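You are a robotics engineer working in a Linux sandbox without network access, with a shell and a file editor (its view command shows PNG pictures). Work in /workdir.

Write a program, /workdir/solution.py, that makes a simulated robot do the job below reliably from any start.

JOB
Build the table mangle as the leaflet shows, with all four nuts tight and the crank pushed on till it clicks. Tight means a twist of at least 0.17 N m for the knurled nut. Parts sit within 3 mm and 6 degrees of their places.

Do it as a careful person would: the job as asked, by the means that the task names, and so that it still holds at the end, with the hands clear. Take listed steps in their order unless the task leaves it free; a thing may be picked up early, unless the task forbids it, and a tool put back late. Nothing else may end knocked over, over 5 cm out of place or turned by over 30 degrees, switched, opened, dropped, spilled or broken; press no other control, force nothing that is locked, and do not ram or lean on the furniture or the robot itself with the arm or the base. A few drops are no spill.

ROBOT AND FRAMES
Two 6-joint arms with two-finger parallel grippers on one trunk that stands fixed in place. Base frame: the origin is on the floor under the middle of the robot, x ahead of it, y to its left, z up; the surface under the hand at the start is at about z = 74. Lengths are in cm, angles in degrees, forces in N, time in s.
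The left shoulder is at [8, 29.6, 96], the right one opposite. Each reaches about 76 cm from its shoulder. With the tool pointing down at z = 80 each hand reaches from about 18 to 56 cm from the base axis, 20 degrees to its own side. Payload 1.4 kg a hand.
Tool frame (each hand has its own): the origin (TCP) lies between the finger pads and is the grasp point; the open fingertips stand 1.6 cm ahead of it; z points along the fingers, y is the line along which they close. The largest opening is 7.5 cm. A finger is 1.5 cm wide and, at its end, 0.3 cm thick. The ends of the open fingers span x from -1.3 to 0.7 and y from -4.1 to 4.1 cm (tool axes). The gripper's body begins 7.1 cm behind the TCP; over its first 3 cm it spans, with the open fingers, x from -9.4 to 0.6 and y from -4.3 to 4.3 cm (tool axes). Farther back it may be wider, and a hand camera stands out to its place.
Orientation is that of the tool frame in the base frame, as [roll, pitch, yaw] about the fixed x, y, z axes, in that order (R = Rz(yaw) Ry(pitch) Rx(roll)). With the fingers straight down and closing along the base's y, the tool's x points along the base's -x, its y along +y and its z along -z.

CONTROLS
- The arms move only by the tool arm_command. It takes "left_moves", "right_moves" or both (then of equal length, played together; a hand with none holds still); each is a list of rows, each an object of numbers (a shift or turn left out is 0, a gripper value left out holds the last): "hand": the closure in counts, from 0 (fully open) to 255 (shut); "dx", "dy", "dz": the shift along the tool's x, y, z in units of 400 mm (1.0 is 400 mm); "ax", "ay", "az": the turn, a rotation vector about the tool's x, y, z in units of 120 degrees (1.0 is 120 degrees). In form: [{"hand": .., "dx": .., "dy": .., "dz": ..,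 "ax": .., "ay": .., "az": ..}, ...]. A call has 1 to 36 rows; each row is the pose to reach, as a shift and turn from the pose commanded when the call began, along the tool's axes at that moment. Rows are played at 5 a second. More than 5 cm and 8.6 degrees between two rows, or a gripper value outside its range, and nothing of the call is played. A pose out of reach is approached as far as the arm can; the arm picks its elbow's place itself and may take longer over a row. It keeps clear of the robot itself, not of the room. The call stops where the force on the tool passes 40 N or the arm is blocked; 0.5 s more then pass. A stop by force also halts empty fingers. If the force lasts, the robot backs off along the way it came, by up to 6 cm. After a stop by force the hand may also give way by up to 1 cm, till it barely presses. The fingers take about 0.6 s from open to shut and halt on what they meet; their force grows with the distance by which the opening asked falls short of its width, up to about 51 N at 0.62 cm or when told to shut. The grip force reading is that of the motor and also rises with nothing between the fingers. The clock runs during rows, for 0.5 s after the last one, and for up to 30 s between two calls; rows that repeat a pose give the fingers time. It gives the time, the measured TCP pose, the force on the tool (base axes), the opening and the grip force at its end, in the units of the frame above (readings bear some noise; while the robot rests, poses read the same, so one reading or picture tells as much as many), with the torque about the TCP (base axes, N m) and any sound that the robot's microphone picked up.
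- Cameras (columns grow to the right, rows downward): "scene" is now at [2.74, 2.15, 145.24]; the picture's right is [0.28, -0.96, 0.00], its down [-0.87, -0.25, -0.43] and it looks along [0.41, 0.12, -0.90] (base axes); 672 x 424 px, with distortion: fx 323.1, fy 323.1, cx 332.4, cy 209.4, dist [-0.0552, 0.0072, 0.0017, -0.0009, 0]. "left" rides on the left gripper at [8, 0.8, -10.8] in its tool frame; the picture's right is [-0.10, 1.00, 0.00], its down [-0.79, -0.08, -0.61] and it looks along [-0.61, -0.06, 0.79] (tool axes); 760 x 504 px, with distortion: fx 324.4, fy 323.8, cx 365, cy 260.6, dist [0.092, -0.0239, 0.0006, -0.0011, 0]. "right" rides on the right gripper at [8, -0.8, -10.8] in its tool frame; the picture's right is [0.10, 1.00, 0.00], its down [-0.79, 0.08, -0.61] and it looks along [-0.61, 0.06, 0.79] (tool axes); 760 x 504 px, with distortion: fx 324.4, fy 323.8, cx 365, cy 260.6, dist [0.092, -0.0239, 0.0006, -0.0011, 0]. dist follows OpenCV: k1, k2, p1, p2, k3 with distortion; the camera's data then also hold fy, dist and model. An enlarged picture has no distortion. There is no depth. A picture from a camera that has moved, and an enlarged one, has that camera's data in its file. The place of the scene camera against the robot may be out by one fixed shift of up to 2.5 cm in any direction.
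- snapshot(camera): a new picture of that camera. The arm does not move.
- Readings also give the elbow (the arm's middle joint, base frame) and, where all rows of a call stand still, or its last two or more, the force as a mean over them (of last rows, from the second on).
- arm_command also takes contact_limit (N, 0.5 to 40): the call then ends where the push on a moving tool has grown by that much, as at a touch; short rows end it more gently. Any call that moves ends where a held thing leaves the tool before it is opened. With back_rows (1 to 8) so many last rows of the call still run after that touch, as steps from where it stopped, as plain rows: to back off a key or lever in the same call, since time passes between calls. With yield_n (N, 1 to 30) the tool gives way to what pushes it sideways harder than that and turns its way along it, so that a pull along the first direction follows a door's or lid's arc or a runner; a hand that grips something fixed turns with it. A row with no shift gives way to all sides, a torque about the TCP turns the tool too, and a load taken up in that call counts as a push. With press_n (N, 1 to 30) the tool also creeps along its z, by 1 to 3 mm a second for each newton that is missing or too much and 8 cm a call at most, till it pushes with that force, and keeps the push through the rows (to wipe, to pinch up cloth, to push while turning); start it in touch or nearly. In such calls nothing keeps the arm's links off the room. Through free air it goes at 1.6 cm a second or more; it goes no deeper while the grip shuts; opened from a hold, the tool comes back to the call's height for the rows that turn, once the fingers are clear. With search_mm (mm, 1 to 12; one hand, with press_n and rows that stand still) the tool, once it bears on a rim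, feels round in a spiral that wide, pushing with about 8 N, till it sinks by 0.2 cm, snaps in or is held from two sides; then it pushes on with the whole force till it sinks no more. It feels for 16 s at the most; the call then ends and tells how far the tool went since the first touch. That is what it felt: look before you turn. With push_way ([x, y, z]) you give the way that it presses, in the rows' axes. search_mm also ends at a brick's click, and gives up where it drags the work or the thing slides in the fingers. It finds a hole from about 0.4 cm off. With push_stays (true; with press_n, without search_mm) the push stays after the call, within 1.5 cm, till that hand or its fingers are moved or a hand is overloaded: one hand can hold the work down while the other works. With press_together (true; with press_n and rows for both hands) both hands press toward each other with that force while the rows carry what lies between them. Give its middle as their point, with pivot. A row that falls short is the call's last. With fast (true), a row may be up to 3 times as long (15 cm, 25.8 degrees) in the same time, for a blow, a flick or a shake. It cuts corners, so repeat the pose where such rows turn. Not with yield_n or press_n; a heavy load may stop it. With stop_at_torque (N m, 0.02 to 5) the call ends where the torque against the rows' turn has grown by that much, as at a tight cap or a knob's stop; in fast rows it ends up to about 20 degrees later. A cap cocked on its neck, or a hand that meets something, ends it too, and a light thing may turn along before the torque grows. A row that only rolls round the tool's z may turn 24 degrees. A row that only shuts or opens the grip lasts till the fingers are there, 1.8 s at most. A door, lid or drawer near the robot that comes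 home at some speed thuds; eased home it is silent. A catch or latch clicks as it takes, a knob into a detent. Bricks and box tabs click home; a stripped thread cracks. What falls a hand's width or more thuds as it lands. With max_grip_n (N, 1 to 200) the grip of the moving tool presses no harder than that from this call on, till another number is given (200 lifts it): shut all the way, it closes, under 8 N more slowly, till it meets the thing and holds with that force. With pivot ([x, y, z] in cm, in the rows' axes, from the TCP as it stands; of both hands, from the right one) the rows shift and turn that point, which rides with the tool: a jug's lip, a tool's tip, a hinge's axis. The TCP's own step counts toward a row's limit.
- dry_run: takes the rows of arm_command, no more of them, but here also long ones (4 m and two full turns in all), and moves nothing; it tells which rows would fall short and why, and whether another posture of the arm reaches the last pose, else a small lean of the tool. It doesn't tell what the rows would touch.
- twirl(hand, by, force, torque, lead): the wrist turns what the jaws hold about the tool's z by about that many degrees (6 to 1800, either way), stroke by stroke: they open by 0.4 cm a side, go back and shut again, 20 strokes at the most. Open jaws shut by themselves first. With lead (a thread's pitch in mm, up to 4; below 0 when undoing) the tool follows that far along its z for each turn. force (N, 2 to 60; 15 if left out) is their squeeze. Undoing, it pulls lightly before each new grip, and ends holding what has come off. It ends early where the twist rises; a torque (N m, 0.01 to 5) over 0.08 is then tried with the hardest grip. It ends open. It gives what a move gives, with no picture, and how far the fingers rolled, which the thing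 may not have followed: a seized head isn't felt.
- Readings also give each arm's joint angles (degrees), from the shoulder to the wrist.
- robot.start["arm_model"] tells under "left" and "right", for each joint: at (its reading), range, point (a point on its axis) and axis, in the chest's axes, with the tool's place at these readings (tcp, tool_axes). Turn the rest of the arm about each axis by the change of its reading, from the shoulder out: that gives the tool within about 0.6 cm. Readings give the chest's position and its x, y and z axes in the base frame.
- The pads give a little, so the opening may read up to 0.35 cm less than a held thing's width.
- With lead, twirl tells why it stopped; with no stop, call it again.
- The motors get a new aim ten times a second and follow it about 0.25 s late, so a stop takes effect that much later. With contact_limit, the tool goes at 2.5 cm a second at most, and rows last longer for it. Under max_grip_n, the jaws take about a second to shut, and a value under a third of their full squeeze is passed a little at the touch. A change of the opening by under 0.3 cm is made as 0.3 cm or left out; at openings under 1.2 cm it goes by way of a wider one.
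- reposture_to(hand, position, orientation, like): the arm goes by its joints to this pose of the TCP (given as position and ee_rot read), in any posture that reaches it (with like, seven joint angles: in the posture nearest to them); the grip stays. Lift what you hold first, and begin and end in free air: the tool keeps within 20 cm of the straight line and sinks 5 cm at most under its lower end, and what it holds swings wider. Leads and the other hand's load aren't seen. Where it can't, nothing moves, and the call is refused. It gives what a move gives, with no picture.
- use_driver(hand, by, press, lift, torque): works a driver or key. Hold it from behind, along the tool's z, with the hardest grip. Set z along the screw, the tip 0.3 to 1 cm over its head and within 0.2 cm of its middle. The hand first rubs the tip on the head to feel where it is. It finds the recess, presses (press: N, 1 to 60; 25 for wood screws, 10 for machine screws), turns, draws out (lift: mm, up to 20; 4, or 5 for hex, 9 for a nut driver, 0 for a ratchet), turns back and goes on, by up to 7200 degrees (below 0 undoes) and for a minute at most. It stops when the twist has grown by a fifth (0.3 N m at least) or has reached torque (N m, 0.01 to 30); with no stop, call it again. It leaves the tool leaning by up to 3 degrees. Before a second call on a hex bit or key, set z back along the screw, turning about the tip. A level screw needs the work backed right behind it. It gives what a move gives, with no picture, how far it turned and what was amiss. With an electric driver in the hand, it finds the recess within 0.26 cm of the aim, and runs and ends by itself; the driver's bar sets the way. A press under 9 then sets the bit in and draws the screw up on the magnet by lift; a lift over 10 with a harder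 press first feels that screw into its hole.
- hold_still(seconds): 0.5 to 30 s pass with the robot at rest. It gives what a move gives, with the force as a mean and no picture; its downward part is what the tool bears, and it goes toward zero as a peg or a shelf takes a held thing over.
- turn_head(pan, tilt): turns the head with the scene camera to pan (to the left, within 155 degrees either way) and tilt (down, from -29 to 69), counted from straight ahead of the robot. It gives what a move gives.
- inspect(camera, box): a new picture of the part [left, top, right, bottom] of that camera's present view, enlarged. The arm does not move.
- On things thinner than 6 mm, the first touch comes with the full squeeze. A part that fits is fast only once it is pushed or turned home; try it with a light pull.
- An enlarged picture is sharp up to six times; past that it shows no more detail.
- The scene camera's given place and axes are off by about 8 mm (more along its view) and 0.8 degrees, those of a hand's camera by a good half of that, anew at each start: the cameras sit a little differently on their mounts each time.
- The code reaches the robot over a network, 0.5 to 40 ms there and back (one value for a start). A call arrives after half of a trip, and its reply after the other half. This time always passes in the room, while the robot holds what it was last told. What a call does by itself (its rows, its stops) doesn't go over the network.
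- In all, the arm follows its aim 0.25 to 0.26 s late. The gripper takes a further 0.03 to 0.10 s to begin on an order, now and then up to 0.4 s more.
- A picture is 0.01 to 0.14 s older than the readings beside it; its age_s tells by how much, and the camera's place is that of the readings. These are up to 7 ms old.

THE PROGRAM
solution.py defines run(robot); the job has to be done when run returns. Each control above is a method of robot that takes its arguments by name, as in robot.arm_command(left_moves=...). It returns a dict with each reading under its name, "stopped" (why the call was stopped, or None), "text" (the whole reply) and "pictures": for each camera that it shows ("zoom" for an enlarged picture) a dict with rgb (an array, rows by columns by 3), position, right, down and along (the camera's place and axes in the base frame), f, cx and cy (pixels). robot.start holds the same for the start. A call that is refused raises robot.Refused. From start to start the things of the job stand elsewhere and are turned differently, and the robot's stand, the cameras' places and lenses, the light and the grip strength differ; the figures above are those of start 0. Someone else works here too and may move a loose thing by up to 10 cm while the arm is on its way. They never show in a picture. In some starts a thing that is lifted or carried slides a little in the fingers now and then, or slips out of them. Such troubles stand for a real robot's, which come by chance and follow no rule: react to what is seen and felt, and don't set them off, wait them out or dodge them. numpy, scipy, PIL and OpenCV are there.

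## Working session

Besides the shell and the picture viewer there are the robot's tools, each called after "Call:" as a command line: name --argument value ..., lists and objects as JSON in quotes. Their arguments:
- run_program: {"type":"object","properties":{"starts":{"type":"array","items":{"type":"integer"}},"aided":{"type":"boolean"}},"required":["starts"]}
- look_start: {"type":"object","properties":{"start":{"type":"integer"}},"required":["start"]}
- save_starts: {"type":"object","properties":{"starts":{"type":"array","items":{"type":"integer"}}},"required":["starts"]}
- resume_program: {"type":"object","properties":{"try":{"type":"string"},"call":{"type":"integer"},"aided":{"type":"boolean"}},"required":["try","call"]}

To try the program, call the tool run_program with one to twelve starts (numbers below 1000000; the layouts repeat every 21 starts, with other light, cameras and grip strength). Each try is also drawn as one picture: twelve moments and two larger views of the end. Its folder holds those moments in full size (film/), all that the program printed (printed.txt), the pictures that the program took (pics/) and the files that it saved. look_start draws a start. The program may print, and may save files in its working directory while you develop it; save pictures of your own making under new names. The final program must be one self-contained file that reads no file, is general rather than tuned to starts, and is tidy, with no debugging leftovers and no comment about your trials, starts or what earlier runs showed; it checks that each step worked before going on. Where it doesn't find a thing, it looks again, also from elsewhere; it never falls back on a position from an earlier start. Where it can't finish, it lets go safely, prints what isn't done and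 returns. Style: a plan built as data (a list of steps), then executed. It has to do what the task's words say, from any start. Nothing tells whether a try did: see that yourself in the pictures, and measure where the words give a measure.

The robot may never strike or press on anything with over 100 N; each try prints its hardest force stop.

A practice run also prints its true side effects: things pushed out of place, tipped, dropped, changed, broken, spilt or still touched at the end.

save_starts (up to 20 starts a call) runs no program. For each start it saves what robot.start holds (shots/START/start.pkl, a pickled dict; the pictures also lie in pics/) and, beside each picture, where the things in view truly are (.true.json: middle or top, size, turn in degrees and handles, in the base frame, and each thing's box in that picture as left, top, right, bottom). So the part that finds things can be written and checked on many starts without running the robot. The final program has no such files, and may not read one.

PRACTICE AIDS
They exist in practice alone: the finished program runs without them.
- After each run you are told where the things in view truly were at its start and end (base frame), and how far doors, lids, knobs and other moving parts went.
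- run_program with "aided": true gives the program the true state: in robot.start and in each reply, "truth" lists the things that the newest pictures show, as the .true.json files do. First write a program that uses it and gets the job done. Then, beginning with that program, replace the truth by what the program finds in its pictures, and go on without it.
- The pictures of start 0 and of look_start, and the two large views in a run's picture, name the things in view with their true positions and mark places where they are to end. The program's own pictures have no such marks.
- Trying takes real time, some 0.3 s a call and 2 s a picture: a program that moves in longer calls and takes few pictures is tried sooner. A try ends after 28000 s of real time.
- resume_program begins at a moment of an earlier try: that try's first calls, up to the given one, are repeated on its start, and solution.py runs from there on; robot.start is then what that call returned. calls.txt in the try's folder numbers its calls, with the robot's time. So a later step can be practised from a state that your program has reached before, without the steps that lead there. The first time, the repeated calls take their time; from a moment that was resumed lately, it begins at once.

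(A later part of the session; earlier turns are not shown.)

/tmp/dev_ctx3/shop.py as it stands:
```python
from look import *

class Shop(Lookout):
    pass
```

View /workdir/pics/m.png

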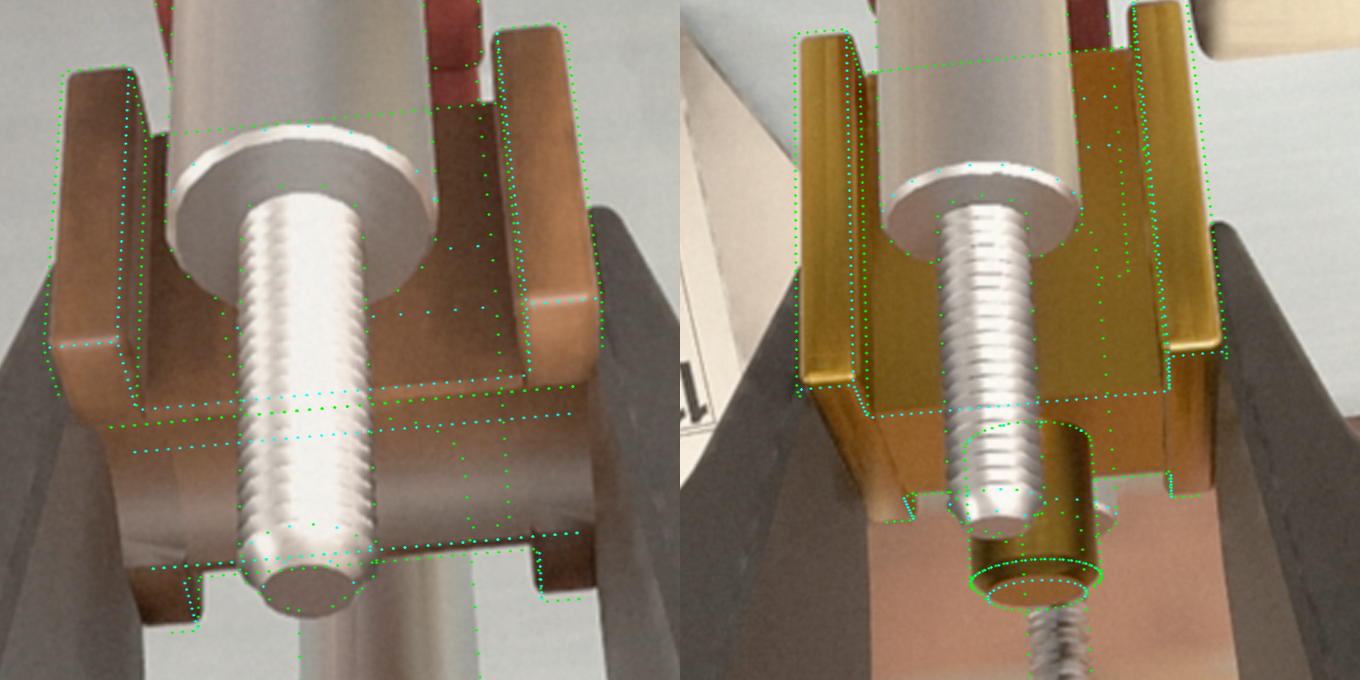

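```bash
cd /workdir/dev; wc -l *.py | tail -40; cat job.py; cat shop.py
```

```text
    15 g1.py
    56 g2.py
   428 geo.py
   175 job.py
    20 k0.py
    10 k1.py
   106 kin.py
    99 lib0.py
   219 look.py
    21 m1.py
    13 m2.py
    10 mont.py
    46 p1.py
   170 parts.py
     3 parts0.py
    11 q1.py
    10 q10.py
    24 q11.py
    10 q12.py
    13 q2.py
     8 q3.py
    28 q4.py
    14 q5.py
    33 q6.py
     6 q7.py
    26 q8.py
     9 q9.py
    20 s1.py
     9 s2.py
    22 s3.py
    17 s4.py
    24 s5.py
    10 s6.py
   263 see.py
   273 shop.py
   109 space.py
    15 t1.py
     6 t2.py
    21 t3.py
  3357 total
from shop import *

# ---------------------------------------------------------------- the plan

class Step:
    """One part to fit: its place in the frame, the way that it comes from, and how far out along it the part enters.

    A part is let go at one of its release lengths, with the fingers opened by spare, in any of its free turns."""

    def __init__(self, kind, place, entry, way=UP, releases=(0.,), spare=1., push=0., turns=(np.eye(4),), finish='leave'):
        self.kind, self.place, self.entry, self.way = kind, place, entry, np.array(way, float)
        self.releases, self.spare, self.push, self.turns, self.finish = releases, spare, push, turns, finish


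ENDS = (CHEEK, -CHEEK)
DRIVE_AXIS, TOP_AXIS = 8.2, 13.15
PLAN = [Step(PAN, shift(z=BASE_TOP), 0.5, push=16.),
        *[Step(WOOD, shift(x, 0, SLOT_FLOOR), 10.65, releases=(8.4, 9.1)) for x in ENDS],
        Step(DRIVE_ROLLER, shift(z=DRIVE_AXIS), 8.85),
        Step(TOP_ROLLER, shift(z=TOP_AXIS), 3.9),
        *[Step(BRASS, shift(x, 0, 13.5), 2.75, releases=(0.8, 1.4)) for x in ENDS],
        *[Step(SPRING, shift(x, 0, 16.5), 1.2, spare=0.8) for x in ENDS],
        Step(RAIL, shift(z=SPACER_TOP), 2.1),
        *[Step(NUT, shift(x, y, 20.03), 1.37, releases=(1.2,), spare=0.8, finish='screw') for x in ENDS for y in (STUD, -STUD)],
        *[Step(BOARD, shift(0, y, BRACKET_TOP), 1.5, releases=(0., 0.7), spare=0.7) for y in (BOARD_PEG, -BOARD_PEG)],
        Step(CRANK, shift(15.1, 0, DRIVE_AXIS), 2.1, way=(1, 0, 0), turns=ABOUT_X, finish='click')]
HOVER, BRINK = 1.2, 0.35
RUBBING = np.array([(0, 0, -0.6), (0.3, 0, -0.6), (-0.3, 0, -0.6), (0, 0.3, -0.6), (0, -0.3, -0.6), (0, 0, -1)])


# ---------------------------------------------------------------- fitting the parts

class Fitter(Shop):
    """Fits parts into the frame."""

    def see_frame(self, views, spread):
        """Brings the frame's pose up to date as a hand's camera sees it."""
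        frame = self.frame
        hold = stiffness((spread, spread, 0.1 + spread / 3), (0.2 + spread, 0.2 + spread, 0.2 + 2 * spread))
        steps = np.arange(-1, 2) * spread if spread > 0.2 else [0]
        starts = [frame.T @ shift(a, b) for a in steps for b in steps]
        score, T, _ = best_fit(views, frame.shape, starts, hold, max(0.07, spread / 2), self.cover(frame), 3, 0.035)
        trace('frame', score, untwist(inv(frame.T) @ T) * UNITS, view=views[0], items=[(frame.shape, T)])  #DEV
        if score > 0.25:
            self.set_frame(T)
        return score

    def side_view(self, points):
        """A picture from the scene camera, with the camera's pose fitted to the frame."""
        frame = self.frame
        view = self.scene_view(np.vstack([points, apply(frame.T, frame.shape.corners)]), 1.5)
        starts = [frame.T @ shift(a, b) for a in (-0.7, 0, 0.7) for b in (-0.7, 0, 0.7)]
        score, T, _ = best_fit([view], frame.shape, starts, stiffness(0.8, 1.), 0.3, self.cover(frame), 3, 0.05)
        trace('side', score, untwist(inv(frame.T) @ T) * UNITS)  #DEV
        view.T = frame.T @ inv(T) @ view.T
        return [view] if score > 0.3 else []

    def gauge(self, arm, spread):
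        """Measures the frame and the held part in the same pictures."""
        thing = arm.held
        thing.T = arm.T @ arm.in_hand
        views = [self.pictured(arm, thing, 2.5)]
        if thing.kind.small and spread > 0.2:
            views.insert(0, arm.look())
        if self.see_frame(views, spread) < 0.25:
            raise Trouble('the frame is not where it was')
        if not thing.kind.small:
            views += self.side_view(apply(thing.T, thing.shape.corners))
        if not any(self.see_held(arm, views, slide) for slide in (spread, 0.5, 1.2) if slide >= spread):
            raise Trouble(f'the {thing.kind.name} is not to be made out in the fingers')

    def on_way(self, arm, step, place, length):
        """The pose of the tool with its part some length out from its place."""
        return self.frame.T @ shift(*step.way * length) @ place @ inv(arm.in_hand)

    def length_out(self, arm, step, place):
        return step.way @ (inv(self.frame.T) @ arm.T @ arm.in_hand - place)[:3, 3]

    def align(self, arm, step, place):
        """Brings the held part to the brink of its way in, till the pictures ask for no more change."""
        spread, length = 0.5, step.entry + HOVER
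        for _ in range(5):
            before = self.on_way(arm, step, place, length)
            self.gauge(arm, spread)
            distance, angle = gap(before @ arm.in_hand, self.on_way(arm, step, place, length) @ arm.in_hand)
            change = distance + math.radians(angle) * step.kind.shape.radius
            trace('align', step.kind.name, change, untwist(inv(self.frame.T @ place) @ arm.held.T) * UNITS, 'sag', arm.sag * UNITS)  #DEV
            if change > 0.6:
                arm.reach(self.on_way(arm, step, place, length), 0.5)
            settled = spread < 0.2 and change < 0.15
            spread, length = 0.12, step.entry + BRINK
            if settled:
                break
            arm.reach(self.on_way(arm, step, place, length), 0.3)

    def lower(self, arm, step, place, release):
        """Takes the held part along its way to where it is let go. Returns whether it got there."""
        length, end = step.entry + BRINK, release - 0.12
        while length > end:
            length = max(end, length - (0.9 if length > step.entry - 1 or length < 2 else 2.))
            arm.feel(self.on_way(arm, step, place, length), 0.2 if length > step.entry - 1 else 0.4, 22.)
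            trace('lower', length, untwist(inv(self.frame.T @ place) @ arm.T @ arm.in_hand) * UNITS, np.array(arm['wrist_force']))  #DEV
            if self.length_out(arm, step, place) > max(length, release) + 0.25:
                return False
        return True

    def insert(self, arm, step, place, release):
        """Puts the held part in; where it catches, draws it back and tries a little to one side."""
        self.go(arm, self.on_way(arm, step, place, step.entry + HOVER))
        across = np.linalg.svd([step.way])[2][1:]
        for aside in ((0, 0), (0, 0), (0.12, 0), (-0.12, 0), (0, 0.12), (0, -0.12)):
            self.check_grip(arm)
            aim = shift(*aside @ across) @ place
            self.align(arm, step, aim)
            if self.lower(arm, step, aim, release):
                return
            arm.reach(self.on_way(arm, step, place, step.entry + HOVER), 0.6)
        raise Trouble(f'the {step.kind.name} does not go in')

    def see_fitted(self, arm, thing, step):
        """Measures where a part has come to sit. Returns its distance and angle from its place."""
        place = thing.place
        views = [arm.look()] + ([self.pictured(arm, thing, 2.)] if thing.kind.small else [])
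        self.see_frame(views, 0.3)
        views += self.side_view(apply(thing.T, thing.shape.corners))
        starts = [self.frame.T @ shift(*step.way * length) @ place for length in np.arange(0, step.entry + 0.5, 0.3)]
        score, T, _ = best_fit(views, thing.shape, starts, stiffness(0.2, 2.), 0.1, self.cover(thing), 4, 0.04)
        trace('fitted', thing.kind.name, score, untwist(inv(self.frame.T @ place) @ T) * UNITS, view=views[-1], items=[(thing.shape, T)])  #DEV
        return gap(self.frame.T @ place, T)

    def stations(self, step, relief):
        """The poses at which the part of a step may be let go, each with its release length."""
        way = self.frame.T[:3, :3] @ step.way
        return {Station(step.kind, self.frame.T @ shift(*step.way * release) @ step.place @ turn, self.arms, relief,
                        way, np.linspace(0, step.entry + HOVER - release, 4), step.spare, False, k): release
                for k, release in enumerate(step.releases) for turn in step.turns}

    def find(self, kind):
        """The loose things of some kind, looked for if need be."""
        for search in (None, self.survey, lambda: self.sweep([kind], self.last_place)):
            if search:
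                search()
            loose = [t for t in self.of_kind(kind) if t.place is None]
            if loose:
                return loose
        self.seen[:] = False
        raise Trouble(f'no {kind.name} is to be seen')

    def leave(self, arm, step, place):
        thing = arm.held
        if step.push:
            T = self.on_way(arm, step, place, 0)
            arm.push(T, *step.push * RUBBING @ self.frame.T[:3, :3].T)
            trace('pushed', untwist(inv(self.frame.T @ place) @ arm.T @ arm.in_hand) * UNITS, np.array(arm['wrist_force']))  #DEV
            arm.push(T, 0 * UP)
        arm.open(arm.width + step.spare)
        arm.held, thing.place, thing.T = None, place, self.frame.T @ place
        arm.move(shift(*self.frame.T[:3, :3] @ UP * 3) @ arm.aim, 1.)
        self.see_fitted(arm, thing, step)

    def screw(self, arm, step, place):
        pass

    def click(self, arm, step, place):
        pass

    def fit(self, step):
        things = self.find(step.kind)
        stations = self.stations(step, self.relief(*things))
        arm, station, T = self.bring(things, list(stations))
        release = stations[station]
        place = shift(*-step.way * release) @ inv(self.frame.T) @ T
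        self.insert(arm, step, place, release)
        getattr(self, step.finish)(arm, step, place)
        return arm, place
from look import *

# ---------------------------------------------------------------- taking and putting

UP = np.array([0., 0, 1])
REGRIP_COST, TIPPED_COST = 6., 1.5


def lean_of(T):
    """How far tools lean forward about their closing line."""
    return np.degrees(np.arctan2(-T[..., 2, 0], -T[..., 2, 2]))


def off_table(T):
    """Tools turned back into the leans that keep the hand off the table."""
    excess = lean_of(T) - np.clip(lean_of(T), -30, 45)
    out = np.array(T)
    out[..., :3, :3] = T[..., :3, :3] @ spin(1, np.radians(excess))
    return out, np.abs(excess)


def shifted(T, way, lengths):
    """Poses shifted by some lengths along a way."""
    out = np.repeat(np.asarray(T)[None], len(lengths), 0)
    out[..., :3, 3] += np.multiply.outer(lengths, np.broadcast_to(way, T.shape[:-2] + (3,)))
    return out


def over(T, height):
    """The tool's pose above a grip, in the plane of the pads."""
    return shift(*unit(UP - T[2, 1] * T[:3, 1]) * height) @ T


class Station:
    """A pose of a part, and what each turn and grip costs each arm there; infinite where it cannot be used."""

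    def __init__(self, kind, T, arms, relief, way=UP, lengths=(0, 1.5, 3.5, 6), spare=None, loose=True, cost=0.):
        self.kind, self.T, self.arms, self.relief = kind, T, arms, relief
        self.openings = np.minimum(FULL_OPENING, kind.widths + (spare or kind.spare))
        tools = T @ kind.turns[:, None] @ kind.grips
        tools, self.tipped = off_table(tools) if loose else (tools, np.zeros(tools.shape[:2]))
        roll, lean = np.abs(tools[..., 2, 1]), np.abs(lean_of(tools))
        self.usable = (self.tipped < (20 if kind.small else 3)) & (roll < 0.55) & (lean < 51)
        self.paths = shifted(tools[self.usable], way, lengths)
        self.paths[..., 2, 3] += self.tipped[self.usable] / 50
        base = (cost + kind.costs / 2 + (lean / 25) ** 2 + 8 * roll + TIPPED_COST * (self.tipped > 3))[self.usable]
        self.costs, self.checked = np.full((len(arms),) + roll.shape, np.inf), [False] * len(arms)
        for costs, arm in zip(self.costs, arms):
            room = arm.joints(self.paths[[0, -1]])[1].min(0, initial=99)
            costs[self.usable] = np.where(room > 2.5, base + 0.25 * np.maximum(0, 12 - room), np.inf)

    def check(self, k):
        """Rules out the grips with which an arm would touch something."""
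        arm, costs = self.arms[k], self.costs[k][self.usable]
        openings = np.broadcast_to(self.openings, self.usable.shape)[self.usable]
        for opening in np.unique(openings):
            index = np.nonzero(np.isfinite(costs) & (openings == opening))[0]
            q = arm.joints(self.paths[:, index])[0]
            for margin, cost in ((0., np.inf), (0.15, 0.5), (0.4, 0.3)):
                costs[index[~arm.free(q, self.relief, opening, margin, shy=False).all(0)]] += cost
        self.costs[k][self.usable], self.checked[k] = costs, True

    def taking(self):
        return np.where(self.tipped > 3, np.inf, self.costs)


def cheapest_legs(start, stops, goals):
    """Carries (arm's number, grip, from, to) from the start to one of the goals, by way of at most three stops."""
    while True:
        layers, totals = [[start]], []
        lying, back = np.zeros(1), []
        for _ in range(4 if stops else 1):
            held = lying[:, None, None] + np.array([s.taking().min(1) for s in layers[-1]])
            done = held.min(0) + np.array([s.costs.min(1) for s in goals])
            totals.append((done.min(), len(layers), np.unravel_index(np.argmin(done), done.shape)))
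            back.append(held.argmin(0))
            if stops:
                put = (held.min(0) + np.array([s.costs.min(1) for s in stops])).reshape(len(stops), -1)
                lying = put.min(1) + REGRIP_COST
                back.append(np.array(np.unravel_index(put.argmin(1), held.shape[1:])).T)
                layers.append(stops)
        total, count, (index, k, g) = min(totals, key=lambda t: t[0])
        if not np.isfinite(total):
            return None, total
        legs, end = [], goals[index]
        for n in reversed(range(count)):
            index = back[2 * n][k, g]
            legs.insert(0, (k, g, layers[n][index], end))
            if n:
                end, (k, g) = stops[index], back[2 * n - 1][index]
        unchecked = [(s, k) for k, _, *ends in legs for s in ends if not s.checked[k]]
        if not unchecked:
            return legs, total
        unchecked[0][0].check(unchecked[0][1])


class Shop(Lookout):
    """Takes things up and puts them down."""

    def pictured(self, arm, thing, spare):
        return arm.look(apply(thing.T, thing.shape.corners), spare)

    def refine(self, thing, views, spread):
        """Brings the pose of a thing that lies still up to date."""
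        steps = np.arange(-2, 3) * spread / 2
        hold = stiffness((spread, spread, 0.2), (1.2, 1.2, 8 * spread + 1), pose(thing.T[:3, :3].T, thing.shape.centre))
        starts = [shift(a, b) @ thing.T for a in steps for b in steps] if spread > 0.3 else [thing.T]
        score, T, _ = best_fit(views, thing.shape, starts, hold, max(0.1, spread / 3), self.cover(thing), 4, 0.04)
        trace('refine', thing.kind.name, score, T[:3, 3] - thing.T[:3, 3], gap(T, thing.T)[1], view=views[0], items=[(thing.shape, T)])  #DEV
        thing.T = T
        return score

    def lose(self, thing, arm):
        """Strikes a thing off the map and looks for it from where an arm stands."""
        self.things.remove(thing)
        self.seen &= np.linalg.norm((self.grid - thing.centre)[..., :2], axis=-1) > 14 + thing.shape.radius
        self.last_place = thing.centre
        if thing.kind.small:
            arm.open(FULL_OPENING)
            self.take_in(self.scan(arm.look(), self.ground(thing.centre), arm.tint, detail=13),
                         lambda point: self.scan(arm.look(point[None], 3.5), point, arm.tint), 35)

    def confirm(self, arm, thing):
        """Looks closely at a loose thing. Raises Trouble if it does not lie as the map had it."""
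        kind, before = thing.kind, thing.T
        view = self.pictured(arm, thing, 2.5)
        scan = self.scan(view, thing.centre, arm.tint, thing, detail=28 if kind.small else 18)
        if kind.small:
            found = self.identify(scan, kind.paint, thing.centre, 1., 4)
            trace('confirm', kind.name, *([found.kind.name, found.score, likeness(kind, found.T, before)] if found else []))  #DEV
            if found and found.score > 0.25:
                thing.score = found.score
                moved = shift(*found.centre - thing.centre) @ before
                if kind is WOOD and (found.T[:3, 2] @ moved[:3, 2] < -0.5):
                    found.T = found.T @ TURNED_OVER
                if found.kind is not kind or likeness(kind, found.T, moved) > 0.9:
                    self.things[self.things.index(thing)] = found
                    raise Trouble(f'the {kind.name} lies otherwise than it seemed')
                thing.T = min(found.T @ kind.turns, key=lambda T: gap(T, moved)[1]) if len(kind.turns) < 3 else moved
                self.refine(thing, [view], 0.2)
                if kind is WOOD and seat_misread(view, thing.T):
                    thing.T = thing.T @ TURNED_OVER
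                    raise Trouble(f'the seat of the {kind.name} is on its other face')
                return
        else:
            self.refine(thing, [view], 1.)
            thing.score = scan.agreement(kind, thing.T, 0.07)[0]
            trace('confirm', kind.name, thing.score)  #DEV
            if thing.score > 0.25:
                if likeness(kind, thing.T, before) > 2.5:
                    raise Trouble(f'the {kind.name} has been moved')
                return
        self.lose(thing, arm)
        raise Trouble(f'the {kind.name} is no longer where it was')

    def check_grip(self, arm):
        """Raises Trouble if the held thing has left the fingers."""
        if arm['width'] < arm.width - 0.6:
            thing, arm.held = arm.held, None
            thing.T = arm.T @ arm.in_hand
            self.lose(thing, arm)
            raise Trouble(f'the {thing.kind.name} has slipped out of the fingers')

    def take(self, arm, thing, grip, width):
        """Grips a thing after looking at it again, and lifts it."""
        kind = thing.kind
        self.go(arm, over(thing.T @ grip, 6), width + kind.spare)
        self.confirm(arm, thing)
        arm.reach(over(thing.T @ grip, 2.2))
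        before = thing.T
        if self.refine(thing, [self.pictured(arm, thing, 0.8)], 0.15) < 0.3:
            thing.T = before
            arm.move(over(arm.aim, 4))
            self.lose(thing, arm)
            raise Trouble(f'the {kind.name} has been moved')
        if not arm.feel(thing.T @ grip):
            arm.move(over(arm.aim, 6))
            raise Trouble(f'the fingers met something on their way round the {kind.name}')
        arm.close(kind.force)
        trace('gripped', kind.name, arm['width'], arm['finger_force'], untwist(inv(thing.T @ grip) @ arm.T) * UNITS)  #DEV
        if abs(arm['width'] + 0.1 - width) > 0.4:
            arm.open(width + kind.spare)
            arm.move(over(arm.aim, 6))
            raise Trouble(f'the fingers did not close on the {kind.name}')
        slip = untwist(inv(arm.T) @ thing.T @ grip) * (1, 0, 1, 0, 1, 0)
        arm.held, arm.grip, arm.width, arm.in_hand = thing, grip, arm['width'], twist(slip) @ inv(grip)
        arm.move(over(arm.aim, 4), 1.)
        self.check_grip(arm)

    def hold_of(self, arm, slide, swing):
        """What is known of a held thing's pose: the pads fix it but for a slide and a swing between them."""
        return stiffness((slide, 0.04, slide), (0.6, swing, 0.6), inv(arm.in_hand))

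    def see_held(self, arm, views, slide):
        """Measures how a thing lies in the fingers. Returns whether it was made out."""
        thing, T = arm.held, views[0].tool
        steps = np.arange(-1, 2) if slide > 0.2 else [0]
        swings = np.arange(-2, 3) * 6 * slide if slide > 0.2 else [0]
        starts = [T @ shift(a * slide, 0, b * slide) @ turn_y(c) @ arm.in_hand for a in steps for b in steps for c in swings]
        hold = self.hold_of(arm, slide, 20 * slide)
        score, U, _ = best_fit(views, thing.shape, starts, hold, max(0.06, slide / 3), self.cover(thing), 5, 0.035)
        trace('held', thing.kind.name, score, untwist(inv(T) @ U @ arm.grip) * UNITS, view=views[-1], items=[(thing.shape, U), (self.frame.shape, self.frame.T)])  #DEV
        if score < (0.45 if slide < 0.2 else 0.38 if slide < 1 else 0.25):
            return False
        thing.T, arm.in_hand = U, inv(T) @ U
        return True

    def put(self, arm, T):
        """Sets the held thing down at a pose on the table."""
        thing = arm.held
        for height in (4, 0):
            goal = off_table(T @ inv(arm.in_hand))[0]
            goal = raised(goal, height + TABLE + 0.03 - apply(goal @ arm.in_hand, thing.shape.corners)[:, 2].min())
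            if height:
                self.go(arm, goal)
                self.check_grip(arm)
                thing.T = arm.T @ arm.in_hand
                views = [self.pictured(arm, thing, 2.)]
                any(self.see_held(arm, views, slide) for slide in (0.4, 1.2))
        arm.feel(goal)
        thing.T, arm.held = T, None
        arm.open(arm.width + thing.kind.spare)
        arm.move(over(arm.aim, 6))

    def free_poses(self, thing, keep_off=(), count=420):
        """Poses in which a thing could be set down on bare table within reach, each with a cost."""
        kind, relief = thing.kind, Relief([(t.shape, t.T) for t in self.things if t is not thing] + list(keep_off))
        spots = self.grid[inset(self.outline, self.grid) > 3][::2]
        left, right = (np.interp(np.linalg.norm((spots - foot(side))[:, :2], axis=-1), (19, 25, 45, 56), (0, 1, 1, 0))
                       for side in SIDES)
        spots, ease = spots[left + right > 0], (left + right + 6 * left * right)[left + right > 0]
        lying = [turn_z(yaw) @ rest for rest in kind.stands for yaw in kind.yaws(rest, 30)]
        poses = []
        for R in lying:
            points = spots[:, None] + apply(R, kind.skin[::1 + len(kind.skin) // 90]) * (1, 1, 0)
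            room = sum((relief.under(points, margin) < TABLE + 0.05).all(1) for margin in (1.4, 3., 5.))
            weight = ease * room ** 2 * (inset(self.outline, points).min(1) > 1.5)
            for k in np.argsort(self.rng.exponential(size=len(spots)) / (weight + 1e-9))[:min(60, count // len(lying))]:
                if weight[k]:
                    poses.append((0.4 * (3 - room[k]) + np.linalg.norm(spots[k] - thing.centre) / 80, shift(*spots[k]) @ R))
        return poses

    def legs_for(self, things, goals):
        """The thing that is best got to one of some stations, and its carries."""
        starts = [Station(t.kind, t.T, self.arms, self.relief(t)) for t in things]
        ways = [cheapest_legs(start, [], goals) for start in starts]
        for k, (thing, start) in enumerate(zip(things, starts)):
            if min(cost for _, cost in ways) > REGRIP_COST + 1 and np.isfinite(start.taking()).any():
                stops = [Station(thing.kind, T, self.arms, start.relief, cost=c) for c, T in self.free_poses(thing)]
                ways[k] = cheapest_legs(start, stops, goals)
        k = int(np.argmin([cost for _, cost in ways]))
        if ways[k][0] is None:
            raise NoGrip(f'no grip is to be had on the {things[0].kind.name}')
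        return things[k], starts[k], *ways[k]

    def bring(self, things, goals):
        """Gets one of some things into a hand with a grip that suits one of some stations, regripping if need be.

        Returns the arm, the station and the pose that the thing is to have there."""
        kind = things[0].kind
        for _ in range(7):
            thing, start, legs, cost = self.legs_for(things, goals)
            k, g, _, end = legs[0]
            arm, grip, width = self.arms[k], kind.grips[g], kind.widths[g]
            thing.T = thing.T @ kind.turns[np.argmin(start.taking()[k, :, g])]
            T = end.T @ kind.turns[np.argmin(end.costs[k, :, g])]
            trace('legs', kind.name, len(legs), cost, arm.side, 'leans', lean_of(thing.T @ grip), lean_of(T @ grip), thing.centre, T[:3, 3])  #DEV
            self.take(arm, thing, grip, width)
            if len(legs) == 1:
                return arm, end, T
            self.put(arm, T)
            things = [thing]
        raise Trouble(f'the {kind.name} does not come to lie as it should')
```

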